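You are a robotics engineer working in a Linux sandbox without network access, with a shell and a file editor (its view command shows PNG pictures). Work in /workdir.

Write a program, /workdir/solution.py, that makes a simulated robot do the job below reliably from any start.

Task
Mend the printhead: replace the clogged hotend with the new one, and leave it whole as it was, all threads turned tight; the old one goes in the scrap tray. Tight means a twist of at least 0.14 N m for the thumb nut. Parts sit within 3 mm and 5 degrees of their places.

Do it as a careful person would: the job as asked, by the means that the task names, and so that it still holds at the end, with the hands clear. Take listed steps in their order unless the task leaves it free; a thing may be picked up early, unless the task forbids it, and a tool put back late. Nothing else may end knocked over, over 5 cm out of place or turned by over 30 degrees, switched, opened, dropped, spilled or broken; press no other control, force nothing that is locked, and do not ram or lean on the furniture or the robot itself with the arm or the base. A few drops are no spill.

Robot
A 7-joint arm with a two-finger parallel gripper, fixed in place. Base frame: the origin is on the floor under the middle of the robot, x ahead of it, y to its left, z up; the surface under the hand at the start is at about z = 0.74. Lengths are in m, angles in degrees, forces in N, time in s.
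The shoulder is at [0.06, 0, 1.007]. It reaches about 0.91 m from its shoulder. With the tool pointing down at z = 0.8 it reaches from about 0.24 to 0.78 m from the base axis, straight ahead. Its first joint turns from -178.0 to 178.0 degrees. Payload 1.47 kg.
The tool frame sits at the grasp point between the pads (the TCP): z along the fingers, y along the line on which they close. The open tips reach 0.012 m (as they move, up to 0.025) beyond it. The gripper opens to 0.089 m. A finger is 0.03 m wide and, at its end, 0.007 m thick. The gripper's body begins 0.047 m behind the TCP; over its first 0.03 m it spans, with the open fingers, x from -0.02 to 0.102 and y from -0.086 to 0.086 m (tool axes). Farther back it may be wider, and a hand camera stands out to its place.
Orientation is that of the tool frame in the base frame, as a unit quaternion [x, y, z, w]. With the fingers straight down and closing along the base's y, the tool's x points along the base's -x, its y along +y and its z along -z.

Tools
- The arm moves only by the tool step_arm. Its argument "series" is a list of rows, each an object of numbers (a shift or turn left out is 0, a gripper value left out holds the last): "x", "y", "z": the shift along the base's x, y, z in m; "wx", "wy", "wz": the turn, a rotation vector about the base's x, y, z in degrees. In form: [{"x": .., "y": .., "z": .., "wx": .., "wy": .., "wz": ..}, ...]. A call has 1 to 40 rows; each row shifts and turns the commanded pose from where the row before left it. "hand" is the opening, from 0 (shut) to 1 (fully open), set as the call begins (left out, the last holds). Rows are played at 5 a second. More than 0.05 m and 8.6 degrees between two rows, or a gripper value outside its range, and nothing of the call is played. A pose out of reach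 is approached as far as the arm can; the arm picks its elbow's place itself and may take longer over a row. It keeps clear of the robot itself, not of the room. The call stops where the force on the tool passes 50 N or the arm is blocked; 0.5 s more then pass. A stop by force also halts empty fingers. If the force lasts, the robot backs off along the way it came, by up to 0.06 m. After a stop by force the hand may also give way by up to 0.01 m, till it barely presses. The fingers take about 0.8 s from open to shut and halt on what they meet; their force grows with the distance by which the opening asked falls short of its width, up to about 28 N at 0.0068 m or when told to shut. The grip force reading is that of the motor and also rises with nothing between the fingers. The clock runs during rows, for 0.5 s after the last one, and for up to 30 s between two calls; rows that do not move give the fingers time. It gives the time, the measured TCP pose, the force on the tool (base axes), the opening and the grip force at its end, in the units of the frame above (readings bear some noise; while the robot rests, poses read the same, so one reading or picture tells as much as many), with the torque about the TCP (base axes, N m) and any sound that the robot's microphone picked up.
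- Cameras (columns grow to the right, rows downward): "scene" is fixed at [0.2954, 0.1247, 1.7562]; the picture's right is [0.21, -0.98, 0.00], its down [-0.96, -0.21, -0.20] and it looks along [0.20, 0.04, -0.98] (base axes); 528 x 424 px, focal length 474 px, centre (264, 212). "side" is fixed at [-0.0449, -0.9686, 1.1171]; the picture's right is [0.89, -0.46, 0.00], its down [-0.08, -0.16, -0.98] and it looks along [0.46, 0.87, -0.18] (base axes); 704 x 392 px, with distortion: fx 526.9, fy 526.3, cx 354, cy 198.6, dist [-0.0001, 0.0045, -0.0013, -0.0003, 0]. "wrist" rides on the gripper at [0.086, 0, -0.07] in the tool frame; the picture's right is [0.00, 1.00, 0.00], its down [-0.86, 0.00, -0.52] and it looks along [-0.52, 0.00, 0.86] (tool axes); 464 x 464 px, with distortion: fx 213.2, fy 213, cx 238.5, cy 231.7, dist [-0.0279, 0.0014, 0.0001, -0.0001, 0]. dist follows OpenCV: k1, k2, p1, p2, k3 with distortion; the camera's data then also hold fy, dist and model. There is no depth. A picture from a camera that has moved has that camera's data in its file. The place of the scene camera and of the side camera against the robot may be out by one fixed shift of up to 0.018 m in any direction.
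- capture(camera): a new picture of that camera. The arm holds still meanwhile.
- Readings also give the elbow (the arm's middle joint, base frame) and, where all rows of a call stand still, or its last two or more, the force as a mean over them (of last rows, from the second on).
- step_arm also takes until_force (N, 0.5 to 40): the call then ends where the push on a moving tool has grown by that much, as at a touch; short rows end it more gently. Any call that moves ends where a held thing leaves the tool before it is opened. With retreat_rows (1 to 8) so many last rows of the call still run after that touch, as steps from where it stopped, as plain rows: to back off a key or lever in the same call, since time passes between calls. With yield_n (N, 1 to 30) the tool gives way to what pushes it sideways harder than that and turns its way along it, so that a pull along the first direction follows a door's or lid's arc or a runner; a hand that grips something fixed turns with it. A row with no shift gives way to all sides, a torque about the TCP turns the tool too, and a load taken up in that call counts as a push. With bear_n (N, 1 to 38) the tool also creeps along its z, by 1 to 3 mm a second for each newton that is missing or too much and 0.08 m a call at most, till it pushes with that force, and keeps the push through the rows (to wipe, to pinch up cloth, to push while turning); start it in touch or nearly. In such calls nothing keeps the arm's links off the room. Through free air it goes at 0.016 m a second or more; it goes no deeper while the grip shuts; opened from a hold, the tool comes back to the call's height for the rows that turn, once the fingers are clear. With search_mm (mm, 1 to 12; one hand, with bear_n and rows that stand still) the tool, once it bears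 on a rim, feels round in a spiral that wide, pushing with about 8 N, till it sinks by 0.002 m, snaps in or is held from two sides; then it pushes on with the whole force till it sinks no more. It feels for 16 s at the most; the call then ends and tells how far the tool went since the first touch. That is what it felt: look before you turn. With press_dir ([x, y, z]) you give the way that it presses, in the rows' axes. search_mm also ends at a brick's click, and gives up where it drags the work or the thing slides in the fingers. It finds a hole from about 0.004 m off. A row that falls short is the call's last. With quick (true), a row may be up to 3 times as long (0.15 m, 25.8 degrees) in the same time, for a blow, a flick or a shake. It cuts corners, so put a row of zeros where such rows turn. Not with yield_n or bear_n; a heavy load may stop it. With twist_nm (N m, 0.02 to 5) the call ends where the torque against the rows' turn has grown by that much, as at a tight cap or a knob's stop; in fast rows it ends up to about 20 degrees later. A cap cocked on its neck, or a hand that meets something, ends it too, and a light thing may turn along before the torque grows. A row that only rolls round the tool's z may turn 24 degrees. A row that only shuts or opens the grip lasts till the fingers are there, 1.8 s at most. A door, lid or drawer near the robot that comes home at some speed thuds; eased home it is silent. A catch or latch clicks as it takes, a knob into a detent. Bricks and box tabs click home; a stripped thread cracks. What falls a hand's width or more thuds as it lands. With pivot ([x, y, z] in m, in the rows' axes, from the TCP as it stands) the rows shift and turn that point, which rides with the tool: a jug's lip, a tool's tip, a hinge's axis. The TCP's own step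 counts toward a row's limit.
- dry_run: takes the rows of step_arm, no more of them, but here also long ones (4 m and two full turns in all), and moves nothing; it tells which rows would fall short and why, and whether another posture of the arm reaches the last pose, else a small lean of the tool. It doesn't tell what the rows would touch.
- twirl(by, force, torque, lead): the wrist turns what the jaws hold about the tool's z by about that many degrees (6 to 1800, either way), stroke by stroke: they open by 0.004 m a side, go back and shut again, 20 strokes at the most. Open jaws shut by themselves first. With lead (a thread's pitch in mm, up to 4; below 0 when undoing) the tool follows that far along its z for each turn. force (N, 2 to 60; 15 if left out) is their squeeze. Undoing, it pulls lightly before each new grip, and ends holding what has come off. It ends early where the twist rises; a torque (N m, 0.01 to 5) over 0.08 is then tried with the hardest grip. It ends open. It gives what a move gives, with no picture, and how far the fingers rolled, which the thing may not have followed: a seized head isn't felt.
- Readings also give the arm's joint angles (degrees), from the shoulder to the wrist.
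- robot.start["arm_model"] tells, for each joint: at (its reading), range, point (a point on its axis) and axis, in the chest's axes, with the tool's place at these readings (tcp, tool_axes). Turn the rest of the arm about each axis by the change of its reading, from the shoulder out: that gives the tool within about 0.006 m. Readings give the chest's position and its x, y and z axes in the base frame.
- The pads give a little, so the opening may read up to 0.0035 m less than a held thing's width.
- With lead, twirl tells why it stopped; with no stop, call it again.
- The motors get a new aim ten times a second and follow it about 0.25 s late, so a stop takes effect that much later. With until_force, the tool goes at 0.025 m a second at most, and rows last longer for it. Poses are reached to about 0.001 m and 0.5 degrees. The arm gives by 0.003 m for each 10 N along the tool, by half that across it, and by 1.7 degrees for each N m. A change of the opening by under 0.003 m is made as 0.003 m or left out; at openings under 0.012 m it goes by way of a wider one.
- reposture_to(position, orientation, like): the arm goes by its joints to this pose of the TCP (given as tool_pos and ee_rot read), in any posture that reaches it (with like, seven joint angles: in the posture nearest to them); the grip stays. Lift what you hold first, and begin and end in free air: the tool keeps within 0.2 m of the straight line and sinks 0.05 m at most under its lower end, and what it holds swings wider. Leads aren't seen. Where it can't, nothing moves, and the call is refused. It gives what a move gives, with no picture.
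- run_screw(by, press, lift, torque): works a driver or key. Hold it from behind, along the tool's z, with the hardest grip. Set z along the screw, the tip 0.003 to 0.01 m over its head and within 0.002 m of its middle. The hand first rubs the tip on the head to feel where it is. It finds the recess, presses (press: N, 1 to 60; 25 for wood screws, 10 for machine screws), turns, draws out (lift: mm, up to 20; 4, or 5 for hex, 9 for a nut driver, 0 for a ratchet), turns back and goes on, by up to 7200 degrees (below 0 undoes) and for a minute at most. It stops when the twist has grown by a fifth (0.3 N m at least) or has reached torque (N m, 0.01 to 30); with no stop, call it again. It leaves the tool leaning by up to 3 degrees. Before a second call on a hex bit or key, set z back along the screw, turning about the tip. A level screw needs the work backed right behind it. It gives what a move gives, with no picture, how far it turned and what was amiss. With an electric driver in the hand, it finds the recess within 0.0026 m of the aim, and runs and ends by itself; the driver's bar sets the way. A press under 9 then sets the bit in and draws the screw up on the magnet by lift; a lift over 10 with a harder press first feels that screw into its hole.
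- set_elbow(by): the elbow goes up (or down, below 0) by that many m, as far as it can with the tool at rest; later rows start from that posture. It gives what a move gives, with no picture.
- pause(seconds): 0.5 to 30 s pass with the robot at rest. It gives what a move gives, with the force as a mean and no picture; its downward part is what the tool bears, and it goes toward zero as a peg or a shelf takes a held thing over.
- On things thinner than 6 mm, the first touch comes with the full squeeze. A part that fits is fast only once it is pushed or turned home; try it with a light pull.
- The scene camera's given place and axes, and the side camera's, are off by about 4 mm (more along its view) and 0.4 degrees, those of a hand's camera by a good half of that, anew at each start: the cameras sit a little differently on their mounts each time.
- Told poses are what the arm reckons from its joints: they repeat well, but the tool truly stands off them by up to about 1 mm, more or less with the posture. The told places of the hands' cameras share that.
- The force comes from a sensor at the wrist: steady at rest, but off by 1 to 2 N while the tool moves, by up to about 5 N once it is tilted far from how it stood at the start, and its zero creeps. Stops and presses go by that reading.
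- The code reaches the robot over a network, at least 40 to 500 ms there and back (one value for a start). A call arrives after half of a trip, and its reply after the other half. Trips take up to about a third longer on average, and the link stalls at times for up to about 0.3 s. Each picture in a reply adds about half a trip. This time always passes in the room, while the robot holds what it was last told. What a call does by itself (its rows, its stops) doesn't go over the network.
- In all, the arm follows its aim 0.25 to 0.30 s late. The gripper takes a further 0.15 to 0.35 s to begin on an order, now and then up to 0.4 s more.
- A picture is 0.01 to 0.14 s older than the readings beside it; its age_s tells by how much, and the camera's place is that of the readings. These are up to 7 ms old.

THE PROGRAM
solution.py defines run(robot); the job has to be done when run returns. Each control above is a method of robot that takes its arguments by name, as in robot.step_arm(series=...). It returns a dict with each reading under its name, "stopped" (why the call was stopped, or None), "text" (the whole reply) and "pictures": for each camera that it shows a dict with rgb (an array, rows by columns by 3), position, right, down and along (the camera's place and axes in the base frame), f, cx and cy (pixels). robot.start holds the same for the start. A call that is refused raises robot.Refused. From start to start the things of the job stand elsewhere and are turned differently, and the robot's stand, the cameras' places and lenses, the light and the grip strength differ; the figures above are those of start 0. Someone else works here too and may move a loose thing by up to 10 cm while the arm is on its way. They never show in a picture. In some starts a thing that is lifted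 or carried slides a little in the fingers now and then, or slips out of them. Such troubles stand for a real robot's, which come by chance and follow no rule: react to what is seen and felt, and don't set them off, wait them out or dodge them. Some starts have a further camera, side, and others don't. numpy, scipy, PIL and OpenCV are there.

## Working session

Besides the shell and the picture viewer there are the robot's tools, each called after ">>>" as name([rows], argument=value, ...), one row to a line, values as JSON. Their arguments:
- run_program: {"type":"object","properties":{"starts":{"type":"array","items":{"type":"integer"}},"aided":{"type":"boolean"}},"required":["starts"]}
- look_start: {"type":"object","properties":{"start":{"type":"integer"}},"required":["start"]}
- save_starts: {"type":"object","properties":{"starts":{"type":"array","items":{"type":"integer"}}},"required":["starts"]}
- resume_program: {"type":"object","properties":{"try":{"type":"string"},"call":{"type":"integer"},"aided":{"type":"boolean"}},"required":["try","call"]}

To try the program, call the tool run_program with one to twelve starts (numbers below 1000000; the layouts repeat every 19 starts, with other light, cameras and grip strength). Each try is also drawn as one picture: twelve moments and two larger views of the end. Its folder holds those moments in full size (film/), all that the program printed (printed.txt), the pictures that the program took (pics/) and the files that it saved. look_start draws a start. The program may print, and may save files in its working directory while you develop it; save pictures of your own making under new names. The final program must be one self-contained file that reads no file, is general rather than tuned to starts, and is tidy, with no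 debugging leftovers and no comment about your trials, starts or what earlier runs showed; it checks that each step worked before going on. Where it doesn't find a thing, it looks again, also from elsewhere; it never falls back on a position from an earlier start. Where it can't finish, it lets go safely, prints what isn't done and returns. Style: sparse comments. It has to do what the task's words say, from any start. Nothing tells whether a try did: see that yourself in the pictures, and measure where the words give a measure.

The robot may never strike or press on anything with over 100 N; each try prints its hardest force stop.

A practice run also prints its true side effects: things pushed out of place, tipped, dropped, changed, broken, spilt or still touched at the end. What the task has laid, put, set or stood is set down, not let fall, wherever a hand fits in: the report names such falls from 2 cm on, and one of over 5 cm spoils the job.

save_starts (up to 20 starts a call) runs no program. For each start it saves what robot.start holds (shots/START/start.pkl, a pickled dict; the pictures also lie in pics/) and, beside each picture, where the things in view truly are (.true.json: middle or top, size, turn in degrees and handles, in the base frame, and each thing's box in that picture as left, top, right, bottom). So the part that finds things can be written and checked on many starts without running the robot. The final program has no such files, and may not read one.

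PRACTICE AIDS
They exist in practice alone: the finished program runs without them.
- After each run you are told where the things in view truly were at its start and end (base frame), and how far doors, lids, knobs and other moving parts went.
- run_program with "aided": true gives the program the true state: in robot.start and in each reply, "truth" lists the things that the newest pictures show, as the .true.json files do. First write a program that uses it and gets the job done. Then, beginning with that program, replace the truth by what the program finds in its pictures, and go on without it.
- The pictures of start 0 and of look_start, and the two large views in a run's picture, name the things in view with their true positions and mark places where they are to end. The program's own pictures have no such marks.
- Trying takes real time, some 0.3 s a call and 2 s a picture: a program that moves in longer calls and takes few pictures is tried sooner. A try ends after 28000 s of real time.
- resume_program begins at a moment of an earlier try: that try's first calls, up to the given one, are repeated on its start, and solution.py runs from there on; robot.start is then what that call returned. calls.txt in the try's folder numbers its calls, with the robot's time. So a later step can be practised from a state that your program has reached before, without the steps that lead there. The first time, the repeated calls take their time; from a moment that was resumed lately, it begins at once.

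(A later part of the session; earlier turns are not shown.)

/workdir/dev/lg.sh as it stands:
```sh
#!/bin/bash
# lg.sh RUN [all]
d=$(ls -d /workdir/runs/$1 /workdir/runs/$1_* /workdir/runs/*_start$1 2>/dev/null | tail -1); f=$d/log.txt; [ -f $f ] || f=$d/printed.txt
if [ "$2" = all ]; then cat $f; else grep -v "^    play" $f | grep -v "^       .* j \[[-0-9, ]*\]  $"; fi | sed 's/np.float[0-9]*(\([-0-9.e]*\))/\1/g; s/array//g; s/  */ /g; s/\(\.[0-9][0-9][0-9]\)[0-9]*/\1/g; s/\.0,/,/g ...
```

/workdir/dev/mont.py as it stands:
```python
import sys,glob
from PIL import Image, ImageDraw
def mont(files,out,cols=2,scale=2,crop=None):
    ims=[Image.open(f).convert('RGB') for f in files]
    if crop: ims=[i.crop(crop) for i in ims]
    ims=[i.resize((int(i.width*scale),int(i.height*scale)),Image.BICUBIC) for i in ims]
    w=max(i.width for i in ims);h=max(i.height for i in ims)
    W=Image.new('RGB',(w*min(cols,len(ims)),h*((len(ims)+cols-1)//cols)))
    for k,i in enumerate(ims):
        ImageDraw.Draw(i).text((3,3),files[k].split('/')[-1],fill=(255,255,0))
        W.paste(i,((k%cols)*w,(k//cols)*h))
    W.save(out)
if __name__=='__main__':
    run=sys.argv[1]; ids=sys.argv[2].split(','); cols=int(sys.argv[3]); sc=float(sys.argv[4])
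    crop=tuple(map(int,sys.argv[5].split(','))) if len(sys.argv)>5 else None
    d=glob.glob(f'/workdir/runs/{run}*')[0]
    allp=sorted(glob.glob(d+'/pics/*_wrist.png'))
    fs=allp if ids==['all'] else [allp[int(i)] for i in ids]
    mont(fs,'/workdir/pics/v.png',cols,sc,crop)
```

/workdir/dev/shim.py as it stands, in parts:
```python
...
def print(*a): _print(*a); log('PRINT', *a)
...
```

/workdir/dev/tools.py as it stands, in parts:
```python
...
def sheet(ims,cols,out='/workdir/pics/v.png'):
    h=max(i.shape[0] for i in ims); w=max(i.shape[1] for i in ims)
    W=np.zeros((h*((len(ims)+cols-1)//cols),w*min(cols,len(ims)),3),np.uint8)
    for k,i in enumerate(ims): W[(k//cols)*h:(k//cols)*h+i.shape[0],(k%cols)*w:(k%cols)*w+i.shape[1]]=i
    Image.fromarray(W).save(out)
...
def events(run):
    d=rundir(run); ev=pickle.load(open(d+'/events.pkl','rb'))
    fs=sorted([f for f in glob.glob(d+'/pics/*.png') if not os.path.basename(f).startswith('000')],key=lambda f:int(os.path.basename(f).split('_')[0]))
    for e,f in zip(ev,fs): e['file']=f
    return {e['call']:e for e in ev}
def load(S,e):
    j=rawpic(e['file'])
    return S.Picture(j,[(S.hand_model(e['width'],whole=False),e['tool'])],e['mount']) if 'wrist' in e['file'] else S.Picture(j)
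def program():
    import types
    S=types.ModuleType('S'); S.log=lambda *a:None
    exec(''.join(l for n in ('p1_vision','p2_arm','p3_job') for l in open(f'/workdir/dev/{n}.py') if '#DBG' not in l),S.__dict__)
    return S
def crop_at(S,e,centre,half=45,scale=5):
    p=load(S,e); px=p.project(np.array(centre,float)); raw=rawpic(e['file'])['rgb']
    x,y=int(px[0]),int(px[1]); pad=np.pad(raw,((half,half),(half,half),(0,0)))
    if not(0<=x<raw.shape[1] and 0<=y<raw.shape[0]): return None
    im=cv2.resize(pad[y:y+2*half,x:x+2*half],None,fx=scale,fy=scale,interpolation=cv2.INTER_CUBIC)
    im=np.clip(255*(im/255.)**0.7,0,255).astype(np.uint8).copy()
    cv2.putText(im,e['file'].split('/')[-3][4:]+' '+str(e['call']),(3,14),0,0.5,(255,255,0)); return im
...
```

```bash
cd /workdir/runs/023_start17; ls; cat /workdir/dev/tools.py; cd ../../dev; for r in 0 11 18; do echo == $r; ./lg.sh 023_start$r | grep -E "STEP|PRINT|plan|LOC|check|sits|height|leaflet" | cut -c1-160; done
```

```text
calls.txt
events.pkl
film
film.png
log.txt
pics
printed.txt
solution.py
import json,glob,sys
from PIL import Image
import numpy as np, cv2
CAM_IN_TOOL=None
def rawpic(f):
    j=json.load(open(f.replace('.png','.json'))); j['rgb']=np.array(Image.open(f).convert('RGB')); return j
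def tool_of(j):
    C=np.eye(4); C[:3]=np.column_stack([j['right'],j['down'],j['along'],j['position']])
    M=np.eye(4); M[:3]=np.column_stack([[0,1,0],[-0.8563,0,-0.5165],[-0.5165,0,0.8563],[0.0857,0.0007,-0.0699]])
    return C@np.linalg.inv(M)
def draw(S,pic,items,scale=3,crop=None,boxes=False):
    im=cv2.resize(np.clip(255*(pic.rgb/255)**0.75,0,255).astype(np.uint8),None,fx=scale,fy=scale,interpolation=cv2.INTER_CUBIC)
    f=lambda p:tuple(int(round(v)) for v in (p+0.5)*scale-0.5)
    allp=[]
    for model,T,others in items:
        use,at,n,off,g=S.find_edges(pic,model,T,2,others)
        pr=pic.project(S.carry(T,model.point[use])); allp.append(pr)
        for p,o,gg in zip(pr,off,g): cv2.circle(im,f(p),1,(0,255,0) if gg>0.5 and abs(o)<0.8 else (255,0,255),-1)
    if boxes:
        for m,T in pic.blockers:
            c=pic.project(S.carry(T,m.corners())).reshape(-1,8,2)
            for b in c[:-1]:
                for i in range(8):
                    for k in (1,2,4):
                        if not i&k: cv2.line(im,f(b[i]),f(b[i|k]),(255,255,0),1)
    if crop=='auto':
        c=np.concatenate(allp).mean(0) if len(np.concatenate(allp)) else np.array([232,232]); h=400/scale/2
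        x0=int(np.clip(c[0]-h,0,pic.rgb.shape[1]-2*h)*scale); y0=int(np.clip(c[1]-h,0,pic.rgb.shape[0]-2*h)*scale); return im[y0:y0+400,x0:x0+400]
    if crop: im=im[int(crop[1]*scale):int(crop[3]*scale),int(crop[0]*scale):int(crop[2]*scale)]
    return im
def sheet(ims,cols,out='/workdir/pics/v.png'):
    h=max(i.shape[0] for i in ims); w=max(i.shape[1] for i in ims)
    W=np.zeros((h*((len(ims)+cols-1)//cols),w*min(cols,len(ims)),3),np.uint8)
    for k,i in enumerate(ims): W[(k//cols)*h:(k//cols)*h+i.shape[0],(k%cols)*w:(k%cols)*w+i.shape[1]]=i
    Image.fromarray(W).save(out)
def ortho(S,pic,T,z,x0,x1,y0,y1,ppm=6,grid=10,gamma=0.7):
    xs=np.arange(x0,x1,1/ppm); ys=np.arange(y1,y0,-1/ppm)
    G=np.stack(list(np.meshgrid(xs,ys))+[np.full((len(ys),len(xs)),z)],-1)*1e-3
    px=pic.project(S.carry(T,G)).astype(np.float32)
    im=cv2.remap(pic.rgb,px[...,0],px[...,1],cv2.INTER_CUBIC)
    im=np.clip(255*(np.clip(im,0,255)/255)**gamma,0,255).astype(np.uint8).copy()
    if grid:
        ov=im.copy()
        for x in range(int(np.ceil(x0/grid))*grid,int(x1),grid):
            cv2.line(ov,(int(round((x-x0)*ppm)),0),(int(round((x-x0)*ppm)),im.shape[0]),(255,255,0),1); cv2.putText(im,str(x),(int((x-x0)*ppm)+2,10),0,0.35,(255,0,0));cv2.putText(ov,str(x),(int((x-x0)*ppm)+2,10),0,0.35,(255,0,0))
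        for y in range(int(np.ceil(y0/grid))*grid,int(y1),grid):
            cv2.line(ov,(0,int(round((y1-y)*ppm))),(im.shape[1],int(round((y1-y)*ppm))),(255,255,0),1); cv2.putText(im,str(y),(2,int((y1-y)*ppm)-2),0,0.35,(255,0,0));cv2.putText(ov,str(y),(2,int((y1-y)*ppm)-2),0,0.35,(255,0,0))
        im=cv2.addWeighted(im,0.7,ov,0.3,0)
    return im
import pickle,os
def rundir(run):
    g=glob.glob(f'/workdir/runs/{run}')+glob.glob(f'/workdir/runs/*_start{run}')
    return sorted(g)[-1]
def events(run):
    d=rundir(run); ev=pickle.load(open(d+'/events.pkl','rb'))
    fs=sorted([f for f in glob.glob(d+'/pics/*.png') if not os.path.basename(f).startswith('000')],key=lambda f:int(os.path.basename(f).split('_')[0]))
    for e,f in zip(ev,fs): e['file']=f
    return {e['call']:e for e in ev}
def load(S,e):
    j=rawpic(e['file'])
    return S.Picture(j,[(S.hand_model(e['width'],whole=False),e['tool'])],e['mount']) if 'wrist' in e['file'] else S.Picture(j)
def program():
    import types
    S=types.ModuleType('S'); S.log=lambda *a:None
    exec(''.join(l for n in ('p1_vision','p2_arm','p3_job') for l in open(f'/workdir/dev/{n}.py') if '#DBG' not in l),S.__dict__)
    return S
def crop_at(S,e,centre,half=45,scale=5):
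    p=load(S,e); px=p.project(np.array(centre,float)); raw=rawpic(e['file'])['rgb']
    x,y=int(px[0]),int(px[1]); pad=np.pad(raw,((half,half),(half,half),(0,0)))
    if not(0<=x<raw.shape[1] and 0<=y<raw.shape[0]): return None
    im=cv2.resize(pad[y:y+2*half,x:x+2*half],None,fx=scale,fy=scale,interpolation=cv2.INTER_CUBIC)
    im=np.clip(255*(im/255.)**0.7,0,255).astype(np.uint8).copy()
    cv2.putText(im,e['file'].split('/')[-3][4:]+' '+str(e['call']),(3,14),0,0.5,(255,255,0)); return im
def tru(e,name):
    for t in e['truth']:
        if t['name']==name and 'centre' in t: return t
== 0
STEP find_head []
leaflet (([-121., 105., 0.]), 3.012)
STEP locate ['new hotend']
 LOC new hotend [480.5 260.6 747.5] 41 180 TRUE (([ 0.5, -0.6, 0.5]), 40, 0)
STEP locate ['scrap tray']
 LOC scrap tray [ 619.5 -149. 750.3] -90 0 TRUE (([ 0.5, -1. , 0.7]), -90, 0)
STEP take_off ['cover']
@wrist30 plan cover 0.22 w 0.046 [-0. -0. 20.5] twist 13 lean 0 (0.06, 0.0)
STEP take_off ['thumb nut']
@wrist49 plan thumb nut 0.04 w 0.019 [ 0. 0. 20.8] twist -2 lean 0 (0.033, 0.0)
STEP take_off ['clamp bar']
@wrist73 plan clamp bar 0.22 w 0.014 [ 0. 0. 22.7] twist 13 lean 0 (0.028, 0.0)
STEP scrap ['clogged hotend']
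 plan clogged hotend 2.44 w 0.018 [33.5 0. 20.2] twist -80 lean 0 (0.032, 0.0)
@wrist109 check clogged hotend [ 619.8 -147.8 752.6] 0.87
STEP put_on ['new hotend']
 LOC new hotend [480.3 260.9 747.6] 40 180 TRUE (([ 0.7, -0.9, 0.4]), 40, 0)
 sits (130.2, [-127.6, -117.7, -29.9])
 plan new hotend 1.64 w 0.048 [ -0. -11.2 19.1] twist -98 lean 0 (0.062, 0.0)
 height 2.38 [ 0.24 -0.24]
 height 2.38 [ 0.24 -0.24]
@wrist139 check new hotend 0.74
 sits (1, [0.2, -0.4, -0.0])
STEP put_on ['clamp bar']
 LOC clamp bar [394.9 21.4 743.6] 94 180 TRUE (([ 0.1, -0.4, 0.4]), -87, 0)
 sits (3.5, [104.8, -195.1, -45.9])
 plan clamp bar 0.0 w 0.014 [ 0. -0. 22.7] twist 0 lean 0 (0.028, 0.0)
 height 0.15 [ 0.26 -0.34]
 height 0.15 [ 0.26 -0.34]
@wrist169 check clamp bar 0.89
 sits (0.5, [-0.6, -0, -0.4])
STEP put_on ['thumb nut']
 LOC thumb nut [530.5 -8.2 746.5] 175 0 TRUE (([ 0.5, -0.8, 0.5]), 74, 0)
 plan thumb nut 0.07 w 0.019 [ 0. -0. 20.8] twist 4 lean 0 (0.033, 0.0)
 height 5.86 [ 0.32 -0.53]
 height 5.86 [ 0.32 -0.53]
@wrist200 check nut True 0.9
 sits (0, [-0.1, -0, -0.3])
STEP put_on ['cover']
 LOC cover [394.2 127.2 760.5] -69 0 TRUE (([-0.2, -1.2, 0.5]), -69, 0)
 plan cover 0.0 w 0.046 [ 0. -0. 20.5] twist 0 lean 0 (0.06, 0.0)
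 height 0.43 [ 0.62 -0.27]
 height 0.43 [ 0.62 -0.27]
@wrist232 check cover 0.93
 sits (0.3, [0, 0.1, -0.4])
PRINT The printhead is mended.
== 11
STEP find_head []
leaflet (([-170., 145., -0.]), -7.206)
STEP locate ['new hotend']
 LOC new hotend [532.5 185.2 750.3] -121 180 TRUE (([ 0.5, -1.2, 1.7]), -121, 0)
STEP locate ['scrap tray']
 LOC scrap tray [ 618.5 -199.4 751.1] 91 0 TRUE (([ 1.5, -0.6, -0.1]), -90, 0)
STEP take_off ['cover']
@wrist32 plan cover 0.12 w 0.046 [ 0. 0. 20.5] twist 7 lean 0 (0.06, 0.0)
STEP take_off ['thumb nut']
@wrist48 plan thumb nut 0.12 w 0.019 [ 0. 0. 20.8] twist 7 lean 0 (0.033, 0.0)
STEP take_off ['clamp bar']
@wrist71 plan clamp bar 0.12 w 0.014 [ 0. 0. 22.7] twist 7 lean 0 (0.028, 0.0)
STEP scrap ['clogged hotend']
 plan clogged hotend 2.54 w 0.018 [33.5 0. 20.2] twist -86 lean 0 (0.032, 0.0)
@wrist106 check clogged hotend [ 617.6 -198.8 753.1] 0.91
STEP put_on ['new hotend']
 LOC new hotend [532.2 185.2 751.8] -121 180 TRUE (([ 0.8, -1.2, 0.2]), -121, 0)
 sits (31.8, [-118.7, -49.7, -25.9])
 plan new hotend 0.87 w 0.048 [ -0. -11.2 19.1] twist 52 lean 0 (0.062, 0.0)
 height 1.39 [-0.25 -0.19]
 height 1.39 [-0.25 -0.19]
@wrist136 check new hotend 0.76
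 sits (1.5, [-0.1, -0.8, -0.4])
STEP put_on ['clamp bar']
 LOC clamp bar [392. 164.1 742.6] 117 0 TRUE (([ 1. , -1.1, 1.4]), -64, 0)
 sits (26.1, [-90.5, -195.6, -47.1])
 plan clamp bar 1.45 w 0.014 [ 0. -0. 25.1] twist -1 lean 0 (0.028, 0.0)
 height 13.98 [ 0.37 -0.03]
 height 13.98 [ 0.37 -0.03]
 height -1.02 [-0.68 -0.03]
 height -1.02 [-0.68 -0.03]
@wrist168 check clamp bar 0.92
 sits (0.9, [0, -0.5, 0.0])
STEP put_on ['thumb nut']
 LOC thumb nut [528.3 -60.9 746.6] 47 0 TRUE (([ 0.7, -1.1, 0.4]), 80, 0)
 plan thumb nut 0.09 w 0.019 [ 0. 0. 20.8] twist 5 lean 0 (0.033, 0.0)
 height 5.78 [0.14 0.23]
 height 5.78 [0.14 0.23]
@wrist201 check nut False 0.6
STEP put_on ['thumb nut']
 LOC thumb nut [616.5 77.9 800.7] -100 9 TRUE (([-0.5, -1.9, 0.3]), 48, 0)
 plan thumb nut 1.4 w 0.019 [ 0.3 -0. 20.8] twist -12 lean 0 (0.033, 0.0)
STEP put_on ['thumb nut']
 LOC thumb nut [529.2 -59.6 746.8] -128 0 TRUE (([ 0.8, -1.4, 0.2]), 8, 0)
 plan thumb nut 0.02 w 0.019 [ 0. 0. 20.8] twist 1 lean 0 (0.033, 0.0)
 height 5.72 [-0.43 0.43]
 height 5.72 [-0.43 0.43]
@wrist264 check nut False 0.8
STEP put_on ['thumb nut']
 LOC thumb nut [616. 77.5 800. ] 119 0 TRUE (([ 0. , -1.5, 1. ]), -26, 0)
 plan thumb nut 0.1 w 0.019 [ 0. 0. 20.8] twist -6 lean 0 (0.033, 0.0)
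 height 6.48 [-0.34 0.16]
 height 6.48 [-0.34 0.16]
@wrist297 check nut True 0.88
 sits (0, [0.1, -0.1, 0.1])
STEP put_on ['cover']
 LOC cover [394.6 74.7 760.9] -77 0 TRUE (([ 0.4, -0.7, 0.1]), -78, 0)
 plan cover 0.0 w 0.046 [-0. -0. 20.5] twist 0 lean 0 (0.06, 0.0)
 height 2.37 [0.19 0.01]
 height 2.37 [0.19 0.01]
@wrist329 check cover 0.92
 sits (0.4, [-0.1, 0.1, -0.2])
PRINT The printhead is mended.
== 18
STEP find_head []
leaflet (([ 20., 208., 0.]), 0.0)
STEP locate ['new hotend']
 LOC new hotend [478.2 125.9 749.1] 77 0 TRUE (([1.8, 0.1, 1.9]), 76, 7)
STEP locate ['scrap tray']
 LOC none ([0.62, -0.25, 0.751], -90, 0)
 LOC scrap tray [598.7 70.3 749.9] 90 0 TRUE (([ 21.3, -320.3, 1.1]), -90, 0)
 LOC none ([0.62, -0.25, 0.751], -90, 0)
 LOC none None
@wrist56 LOC none None
 LOC none ([0.62, -0.25, 0.751], -90, 0)
 LOC scrap tray [843.6 275.1 749.9] 0 0 TRUE None
 LOC none ([0.62, -0.25, 0.751], -90, 0)
 LOC none ([0.62, -0.25, 0.751], -90, 0)
@wrist99 LOC none ([0.62, -0.25, 0.751], -90, 0)
 LOC scrap tray [ 618.7 -248.5 750.1] -90 0 TRUE (([ 1.3, -1.5, 0.9]), -90, 0)
STEP take_off ['cover']
@wrist110 plan cover 0.05 w 0.046 [ 0. 0. 20.5] twist 3 lean 0 (0.06, 0.0)
STEP take_off ['thumb nut']
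@wrist126 plan thumb nut 0.04 w 0.019 [ 0. 0. 20.8] twist 3 lean 0 (0.033, 0.0)
STEP take_off ['clamp bar']
@wrist150 plan clamp bar 0.04 w 0.014 [ 0. 0. 22.7] twist 3 lean 0 (0.028, 0.0)
STEP scrap ['clogged hotend']
 plan clogged hotend 2.58 w 0.018 [-33.5 0. 20.2] twist 89 lean 0 (0.032, 0.0)
@wrist189 check clogged hotend [ 619. -247.7 750.8] 0.77
STEP put_on ['new hotend']
 LOC new hotend [478.9 126.9 748.2] 78 0 TRUE (([ 1.1, -0.9, 2.8]), 76, 7)
 sits (167.4, [-90.8, -112.2, -28.7])
 plan new hotend 2.51 w 0.048 [ 0. -11.2 19.1] twist -151 lean 0 (0.062, 0.0)
 height 2.0 [ 0.41 -0.15]
 height 2.0 [ 0.41 -0.15]
@wrist219 check new hotend 0.82
 sits (1.5, [0.1, -1.9, -2.3])
STEP put_on ['new hotend']
 LOC new hotend [588.8 16. 777.1] -90 0 TRUE (([ 1.2, -1. , 0.9]), -90, 0)
 sits (0.2, [-0.9, -0.9, 0.2])
STEP put_on ['clamp bar']
 LOC clamp bar [409.2 -64.3 743. ] 80 0 TRUE (([ 0.8, -0.7, 1. ]), -100, 0)
 sits (10.1, [90.2, -180.7, -45.9])
 plan clamp bar 0.01 w 0.014 [-0. -0. 22.7] twist 0 lean 0 (0.028, 0.0)
 height -1.1 [-0.35 -0.34]
 height -1.1 [-0.35 -0.34]
@wrist255 check clamp bar 0.88
 sits (0.7, [-0.8, 0.1, -0.1])
STEP put_on ['thumb nut']
 LOC thumb nut [ 530.6 -107.6 745.8] -55 0 TRUE (([ 0.4, -0.4, 1.2]), 74, 0)
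 plan thumb nut 0.05 w 0.019 [ 0. 0. 20.8] twist -3 lean 0 (0.033, 0.0)
 height 5.55 [-0.12 -0.8 ]
 height 5.55 [-0.12 -0.8 ]
@wrist288 check nut True 0.81
 sits (0, [-0.2, 0.1, -0.5])
STEP put_on ['cover']
 LOC cover [395. 27.2 759.7] -85 0 TRUE (([ 1. , -1.2, 1.3]), -85, 0)
 plan cover 0.0 w 0.046 [ 0. 0. 20.5] twist 0 lean 0 (0.06, 0.0)
 height 4.36 [ 0.2 -0.34]
 height 4.36 [ 0.2 -0.34]
 height 0.26 [ 0.39 -0.41]
 height 0.26 [ 0.39 -0.41]
@wrist322 check cover 0.91
 sits (0.3, [-0.3, -0.6, -1.7])
PRINT The printhead is mended.
```

```bash
cd /workdir/dev; ./lg.sh 023_start18 | head -75 | cut -c1-200; cat see.py
```

```text
STEP find_head []
 seen [(0.78, [606, 20, 740.0], -90, 0), (0.26, [606, 58, 740.0], -90, 0), (0.22, [898, -122, 740.0], 90, 0)]
@wrist3 seen [(0.81, [589, 27, 741.0], -90, 0), (0.3, [982, -233, 740.0], -33, 0), (0.26, [879, -155, 740.0], -117, 0)]
@wrist9survey [-0.37 1.03 0.13] [589.44 26.34 741.22] -89.863 0.870
leaflet (([ 20., 208., 0.]), 0.0)
 38.6 [589.4 26.2 836.8] yaw -179.9 lean 0.2 F [-0.1, -0.2, 0.7] w 0.0 j [5, 21, -2, 113, 1, 47, 2] stopped in row 18 TOUCH
touch -0.002
STEP locate ['new hotend']
 locate new hotend
@scene15 seen [(0.39, [775, -427, 747.0], 5, 0), (0.38, [486, -427, 750.0], 168, 90), (0.36, [781, 508, 747.0], 93, 0)]
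@wrist17 seen [(0.7, [481, 115, 750.0], 47, 90), (0.42, [516, 59, 747.0], -1, 0), (0.37, [566, 162, 747.0], -90, 180)]
@wrist23 way 1.0 184 0.76 [475.8 115. 749.1] 77 0
 tint new hotend -0.07
 way 0.9 192 0.77 [475.7 114.7 749.9] 76 0
 way 0.8 181 0.72 [476. 114.7 751.1] 77 76
 LOC new hotend [478.2 125.9 749.1] 77 0 TRUE (([1.8, 0.1, 1.9]), 76, 7)
STEP locate ['scrap tray']
 locate scrap tray
@scene24 seen [(0.97, [636, -260, 739.0], 90, 0), (0.6, [607, -7, 739.0], 0, 0), (0.45, [421, 407, 739.0], 90, 0)]
@wrist30 way 1.0 26 0.39 [ 619.4 -227.1 738.9] 90 0
 LOC none ([0.62, -0.25, 0.751], -90, 0)
@wrist36 way 1.0 13 0.39 [587.5 3. 738.8] 0 0
 way 1.0 13 0.53 [598.7 70.3 738.9] 90 0
 LOC scrap tray [598.7 70.3 749.9] 90 0 TRUE (([ 21.3, -320.3, 1.1]), -90, 0)
@wrist42 way 1.0 -23 0.19 [587.5 117. 738.9] 180 0
 way 1.0 6 0.35 [582.5 12.3 738.8] 0 0
 LOC none ([0.62, -0.25, 0.751], -90, 0)
@wrist44 seen [(0.71, [828, 273, 739.0], 90, 0), (0.67, [828, 106, 739.0], 90, 0), (0.64, [698, 590, 739.0], 90, 0)]
@wrist50 way 1.0 -13 0.24 [843.5 308.9 738.9] -180 0
 way 1.0 -12 0.23 [843.8 229.3 738.9] -180 0
 LOC none None
@wrist56 LOC none None
@wrist58 seen [(0.65, [598, 100, 739.0], -180, 0), (0.61, [828, 213, 739.0], 90, 0), (0.53, [410, 472, 739.0], 90, 0)]
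@wrist64 way 1.0 -20 0.18 [538.6 81.4 738.9] -94 0
 way 1.0 16 0.42 [583. 79.1 739. ] 89 0
 way 1.0 -20 0.18 [538.3 81.3 738.9] 85 0
 way 1.0 16 0.42 [583. 79.1 739. ] -90 0
 LOC none ([0.62, -0.25, 0.751], -90, 0)
@wrist70 way 1.0 42 0.53 [843.6 275.1 738.9] 0 0
 way 1.0 35 0.57 [843.6 274.9 738.9] 0 0
 LOC scrap tray [843.6 275.1 749.9] 0 0 TRUE None
@wrist72 seen [(0.66, [619, -249, 739.0], -91, 0), (0.55, [631, -475, 739.0], -4, 0), (0.44, [592, 38, 739.0], 0, 0)]
@wrist74 seen [(0.7, [598, 1, 739.0], -180, 0), (0.59, [620, -250, 738.0], 90, 0), (0.52, [625, -475, 739.0], 0, 0)]
@wrist76 seen [(0.67, [621, -250, 739.0], 91, 0), (0.56, [827, 3, 739.0], -90, 0), (0.47, [405, 283, 739.0], -90, 0)]
@wrist82 way 1.0 -1 0.29 [832.4 49.8 738.9] 90 0
 way 1.0 -4 0.26 [828.4 -32.2 738.9] 90 0
 way 1.0 -1 0.29 [832.5 48.4 738.9] -90 0
 LOC none ([0.62, -0.25, 0.751], -90, 0)
@scene83 seen [(0.97, [636, -260, 739.0], 90, 0), (0.43, [460, 169, 739.0], 166, 0), (0.4, [405, -211, 739.0], -6, 0)]
@wrist85 seen [(0.65, [835, -220, 739.0], 90, 0), (0.65, [834, 251, 739.0], -90, 0), (0.64, [621, -249, 738.0], -90, 0)]
@wrist91 way 1.0 5 0.33 [ 844.2 -257.4 738.5] 0 0
 way 1.0 5 0.33 [ 844.2 -257.3 738.5] 0 0
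 LOC none ([0.62, -0.25, 0.751], -90, 0)
@wrist93 seen [(0.63, [828, -96, 739.0], 90, 0), (0.61, [827, -115, 739.0], 90, 0), (0.6, [827, -202, 739.0], -90, 0)]
@wrist99 LOC none ([0.62, -0.25, 0.751], -90, 0)
@scene100 seen [(0.94, [637, -260, 739.0], 89, 0), (0.45, [786, 580, 739.0], 179, 0), (0.36, [459, 169, 739.0], -14, 0)]
@wrist102 seen [(0.78, [829, 256, 739.0], -90, 0), (0.67, [638, -233, 739.0], 1, 0), (0.49, [599, 86, 739.0], 90, 0)]
@wrist108 way 1.0 140 0.81 [ 618.7 -248.5 739.1] -90 0
 LOC scrap tray [ 618.7 -248.5 750.1] -90 0 TRUE (([ 1.3, -1.5, 0.9]), -90, 0)
STEP take_off ['cover']
@wrist110 plan cover 0.05 w 0.046 [ 0. 0. 20.5] twist 3 lean 0 (0.06, 0.0)
@wrist112 head [-0.11 -0.18 -0. ] -0.05 0.83
 257.9 [589.2 26.5 859.4] yaw -179.9 lean 0.2 F [-0.6, -0.1, 0.2] w 0.046 j [-2, 18, 5, 112, -2, 50, 4] ['heard: pop']
@wrist119 hold cover [-0.4 -0.85 1.44] 0.9
 TRUE hold [ 0.7 -0.5 -1.2] tilt 0 dyaw 0
 release 10.4 [394.4 25.9 781.2] twist 0 lean 0 tilt 0
 264.2 [394.9 25.8 781.5] yaw -175.5 lean 0.3 F [-0.4, -0.5, 0.8] w 0.046 j [-1, -2, 6, 156, 0, 26, 0] stopped in row 11 TOUCH
@wrist122 hold cover [-0.21 -1.16 1.1 ] 0.91
 TRUE hold [ 1.1 -0.1 -1.1] tilt 0 dyaw 0
STEP take_off ['thumb nut']
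@wrist126 plan thumb nut 0.04 w 0.019 [ 0. 0. 20.8] twist 3 lean 0 (0.033, 0.0)
@wrist129 head [ 0.43 -0.15 -0. ] 0.05 0.89
 456.8 [615.2 25.5 831.5] yaw 9.9 lean 0.7 F [-0.3, -0.4, 0.8] w 0.019 j [-28, 30, 34, 106, -22, 50, -172] it has come off its thread and is still held 
@wrist143 hold thumb nut [-0.71 0.94 1.97] 0.84
 TRUE hold [-0.7 0.6 -0. ] tilt 1 dyaw 177
# see.py RUN:c1,c2 [RUN:c...] cols scale
import sys
from tools import events
from mont import mont
fs=[]
for a in sys.argv[1:-2]:
    r,cs=a.split(':'); ev=events(r); fs+=[ev[int(c)]['file'] for c in cs.split(',')]
mont(fs,'/workdir/pics/v.png',int(sys.argv[-2]),float(sys.argv[-1]))
```

```bash
cd /workdir/dev; ls ../shots/18 ../shots/18/pics; python3 -c "
import json;print(json.dumps(json.load(open([f for f in __import__('glob').glob('../shots/18/pics/*scene*.true.json')][0])))[:3500])"
```

```text
../shots/18:
pics
start.pkl

../shots/18/pics:
000_scene.json
000_scene.png
000_scene.true.json
000_side.json
000_side.png
000_side.true.json
000_wrist.json
000_wrist.png
000_wrist.true.json
{"time_s": 0.0, "things": [{"name": "new hotend", "centre": [0.48, 0.126, 0.753], "size": [0.048, 0.022, 0.016], "yaw": 74.0, "tilt": 12, "foot_top_z": [0.74, 0.765], "box": [166, 227, 192, 246]}, {"name": "head cover", "centre": [0.59, 0.026, 0.792], "size": [0.046, 0.08, 0.043], "yaw": -90.0, "tilt": 0, "foot_top_z": [0.77, 0.813], "box": [219, 156, 248, 204]}, {"name": "clogged hotend", "centre": [0.59, 0.015, 0.778], "size": [0.048, 0.022, 0.016], "yaw": -90.0, "tilt": 0, "foot_top_z": [0.77, 0.786], "box": [245, 178, 252, 189]}, {"name": "scrap tray", "top": [0.62, -0.25, 0.744], "size": [0.12, 0.09], "yaw": 90.0}, {"name": "scrap tray", "centre": [0.62, -0.25, 0.751], "size": [0.13, 0.1, 0.022], "yaw": -90.0, "tilt": 0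, "foot_top_z": [0.74, 0.762], "box": [339, 157, 408, 213]}]}
```

```bash
cd /workdir/dev; python3 see.py 023_start18:24,26,28,30,36,108 3 1
```

```text
(no output)
```

View /workdir/pics/v.png

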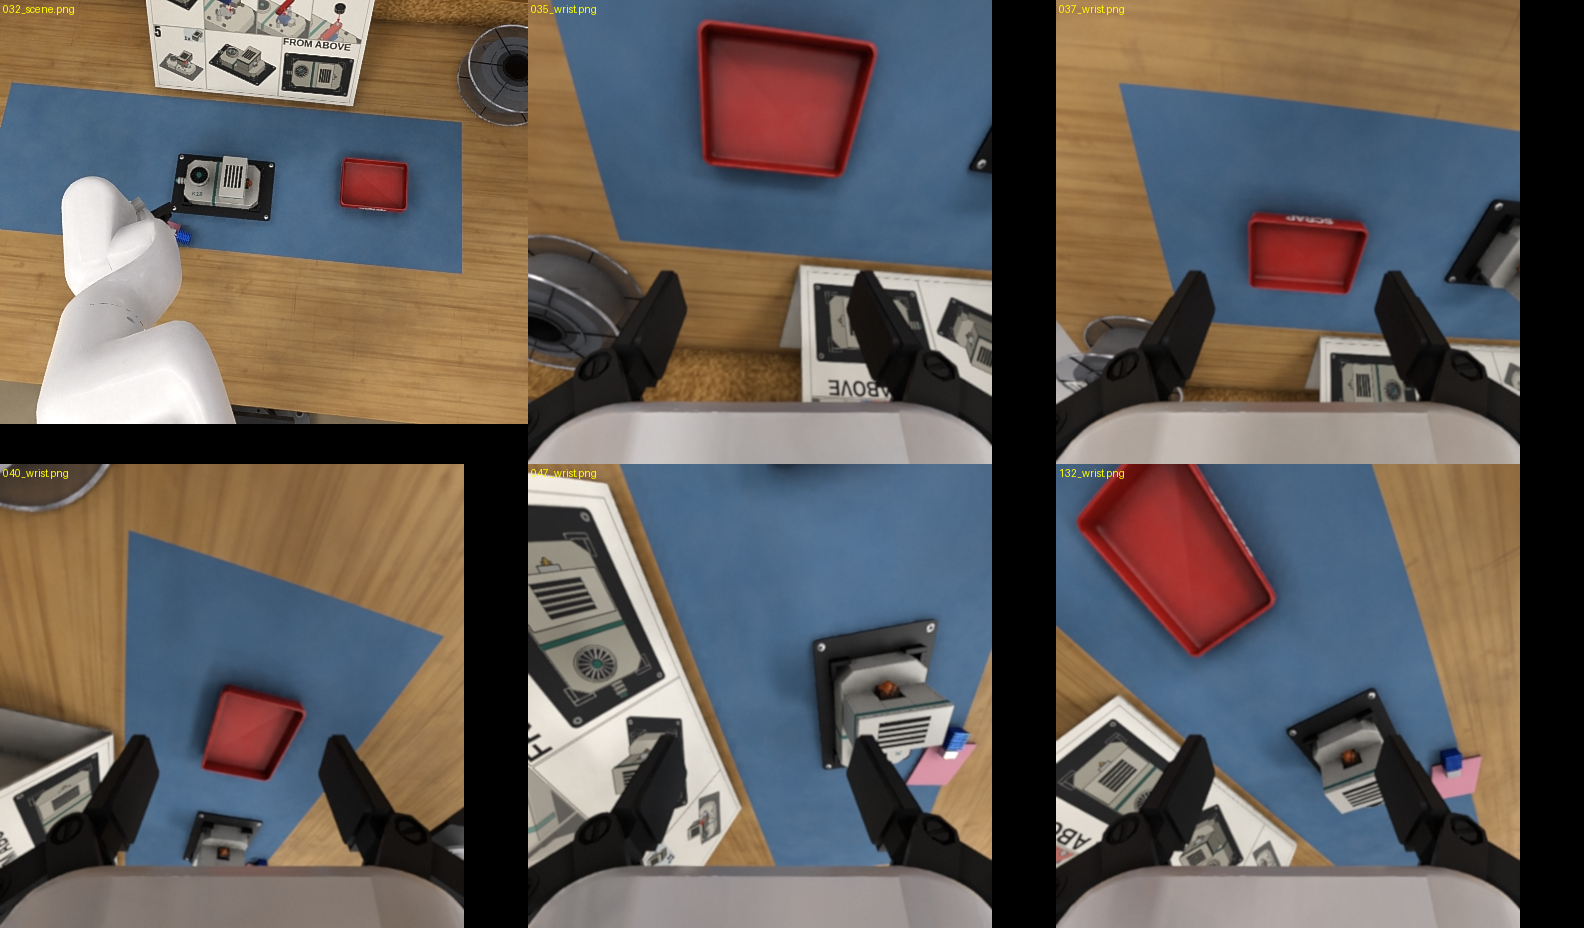

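```bash
cd /workdir/dev; cat > t.py <<'E'
from tools import *
S=program()
ims=[]
for run,last in (('023_start17',57),('023_start17',360),('023_start0',None)):
    ev=events(run); calls=sorted(ev)
    if last is None: last=[c for c in calls if ev[c].get('locate')=='cover'][-1]
    i=calls.index(last)
    for c in calls[i-2:i+1]:
        ims.append(crop_at(S,ev[c],ev[last]['found'][:3,3],half=75,scale=3))
sheet(ims,3)
E
python3 t.py
```

```text
(no output)
```

View /workdir/pics/v.png

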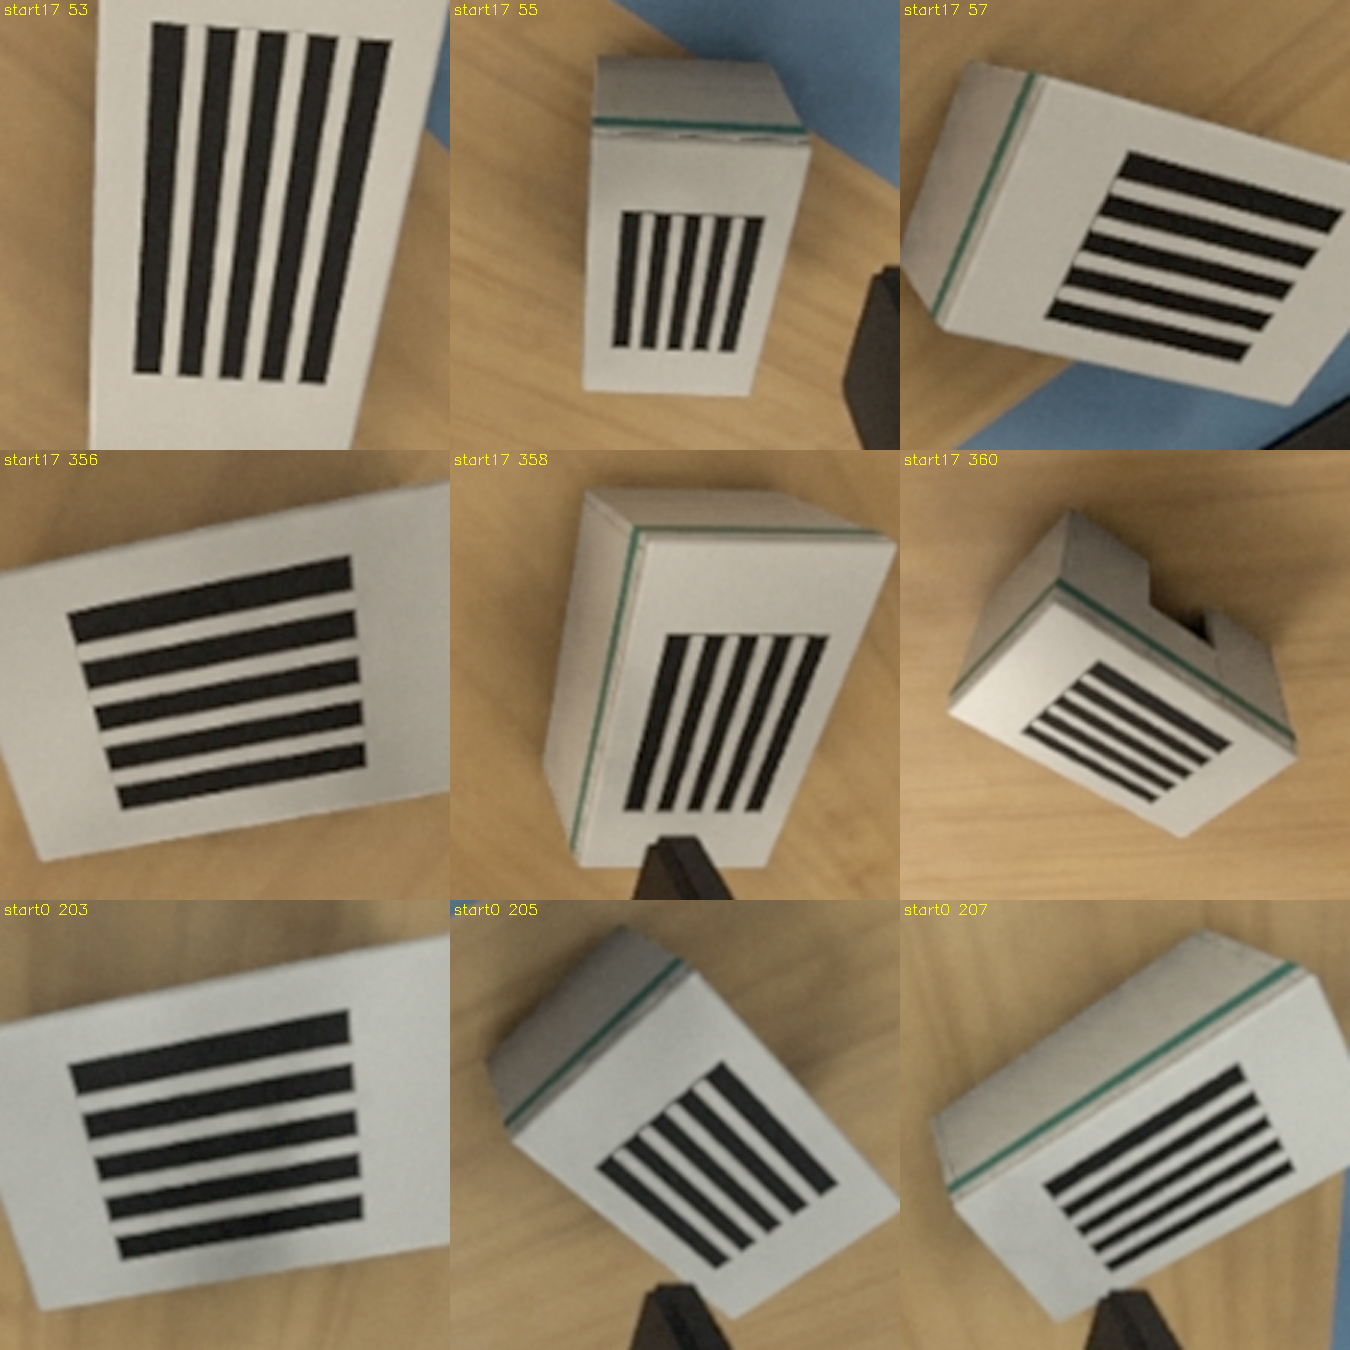

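```bash
cd /workdir/dev; for r in 4 6; do echo == $r; ./lg.sh 023_start$r | grep -E "STEP|PRINT|plan|LOC|check|sits|height|leaflet|release|way" | awk '/STEP put_on \[.new/{f=1} /STEP put_on \[.clamp/{f=0} f||/leaflet/' | cut -c1-160; done; cat > t.py <<'E'
from tools import *
S=program()
ims=[]
for run in ('023_start4',):
    ev=events(run); calls=sorted(ev)
    for last in [c for c in calls if ev[c].get('locate')=='new hotend'][1:3]:
      i=calls.index(last)
      for c in calls[i-2:i+1]:
        ims.append(crop_at(S,ev[c],ev[last]['found'][:3,3],half=75,scale=3))
sheet(ims,3)
E
python3 t.py
```

```text
== 4
leaflet (([ 44., 201., 0.]), 2.632)
STEP put_on ['new hotend']
@wrist119 way 1.0 206 0.83 [748.8 219.6 751.8] -66 180
 way 0.9 213 0.84 [748.9 219.7 752.2] -66 180
 way 0.8 211 0.84 [748.9 219.7 752.3] -66 1
 LOC new hotend [753.5 209.4 751.8] -66 180 TRUE (([-0.5, -0.4, 0.2]), -65, 0)
 sits (24.5, [-43, 57.7, -26.3])
PRINT Trying again: there is no room to grip the new hotend.
STEP put_on ['new hotend']
@wrist126 way 1.0 202 0.82 [748.9 219.8 752. ] -66 0
 way 0.9 208 0.83 [748.9 219.8 752.4] -66 0
 way 0.8 210 0.84 [749. 219.8 752.5] -66 180
 LOC new hotend [753.6 209.6 752. ] -66 0 TRUE (([-0.6, -0.6, -0. ]), -65, 0)
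 sits (24.5, [-43.1, 57.8, -26.1])
 plan new hotend 15.45 w 0.048 [-11. -11.2 19.1] twist -7 lean 8 (0.060, 0.003)
@wrist140 release 12.0 [521.3 77.8 768.9] twist -1 lean 8 tilt 0
STEP put_on ['new hotend']
@wrist152 way 1.0 198 0.78 [511.9 87.7 747.7] -79 0
 way 0.9 198 0.78 [511.9 87.7 747.7] -79 0
 way 0.8 202 0.79 [511.9 87.6 747.4] -79 178
 LOC new hotend [514. 76.7 747.7] -79 0 TRUE (([-1. , -0.7, 0.3]), -79, 0)
 sits (10.9, [89.5, -179, -30.4])
 plan new hotend 0.05 w 0.048 [ 0. -11.2 19.1] twist -1 lean 0 (0.062, 0.0)
 height 2.52 [-0.26 -0.16]
 height 2.52 [-0.26 -0.16]
@wrist175 check new hotend 0.78
 sits (2.5, [-0.3, 0.2, 0.5])
== 6
leaflet (([ 11., 193., 0.]), 6.968)
STEP put_on ['new hotend']
@wrist109 way 1.0 200 0.8 [646.1 183.4 751.9] -75 0
 way 0.9 210 0.82 [646.3 183.3 752.7] -75 0
 way 0.8 211 0.82 [646.3 183.4 752.5] -75 1
 LOC new hotend [649. 172.6 751.9] -75 0 TRUE (([1. , 0.4, 0.1]), -75, 0)
 sits (14.5, [-7.6, 56.6, -26.2])
 plan new hotend 2.26 w 0.048 [-11. -11.2 19.1] twist 2 lean 0 (0.062, 0.0)
PRINT Trying again: the new hotend slipped out of the fingers.
STEP put_on ['new hotend']
@wrist132 way 1.0 -23 0.23 [519.4 184.4 751.1] 86 90
 way 0.9 -11 0.27 [528. 186.6 775.5] -1 0
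 way 0.8 -25 0.23 [514.4 181.1 779.8] 12 13
 way 1.0 -46 0.08 [587.9 117.5 775.7] -90 90
 way 0.9 -40 0.13 [575. 106.3 768.7] -59 90
 way 0.8 -23 0.22 [580.4 90.1 756.8] 106 114
 way 1.0 -7 0.2 [635.3 196.1 775.5] -34 90
 way 0.9 -6 0.21 [639.1 195.1 781.8] -170 90
 way 0.8 -3 0.28 [636.5 189.7 786. ] -153 92
 way 1.0 -8 0.17 [640.3 198.7 775.5] -147 90
 way 0.9 7 0.34 [647. 200. 770.] -180 0
 way 0.8 0 0.31 [647.2 196.7 771.8] -180 82
 way 1.0 -23 0.2 [524.1 223.7 751.1] -52 90
 way 0.9 -27 0.22 [513.9 205.3 774.7] -16 90
 way 0.8 -23 0.23 [513.8 208.8 775.4] -15 63
 LOC none ([0.767, 0.153, 0.751], -90, 90)
@wrist140 way 1.0 192 0.8 [766.3 163.9 751.4] -90 90
 way 0.9 194 0.81 [766.3 163.9 751.5] -90 90
 way 0.8 173 0.75 [767. 164. 750.5] -92 90
 LOC new hotend [766.2 152.7 751.4] -90 90 TRUE (([ 0.8, 0.3, -0.4]), -90, 90)
 sits (90, [12.6, 176.6, -26.7])
 plan new hotend 12.33 w 0.048 [ -4. -11.2 19.1] twist 13 lean 45 (0.062, 0.0)
@wrist154 release 16.5 [427.7 61.6 769.4] twist -2 lean -30 tilt 15
STEP put_on ['new hotend']
@wrist166 way 1.0 207 0.84 [413.4 69.4 748.1] -79 0
 way 0.9 207 0.84 [413.4 69.5 748.1] -79 180
 way 0.8 210 0.85 [413.4 69.5 748.3] -79 1
 LOC new hotend [415.5 58.4 748.1] -79 0 TRUE (([ 0.5, 0.6, -0.1]), -79, 0)
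 sits (10.4, [105.1, -176.8, -30.0])
 plan new hotend 0.12 w 0.048 [ 0. -11.2 19.1] twist -1 lean 0 (0.062, 0.0)
 height 3.59 [ 0.05 -0.15]
 height 3.59 [ 0.05 -0.15]
@wrist189 check new hotend 0.77
 sits (2.3, [-0.1, 0.3, 0.4])
```

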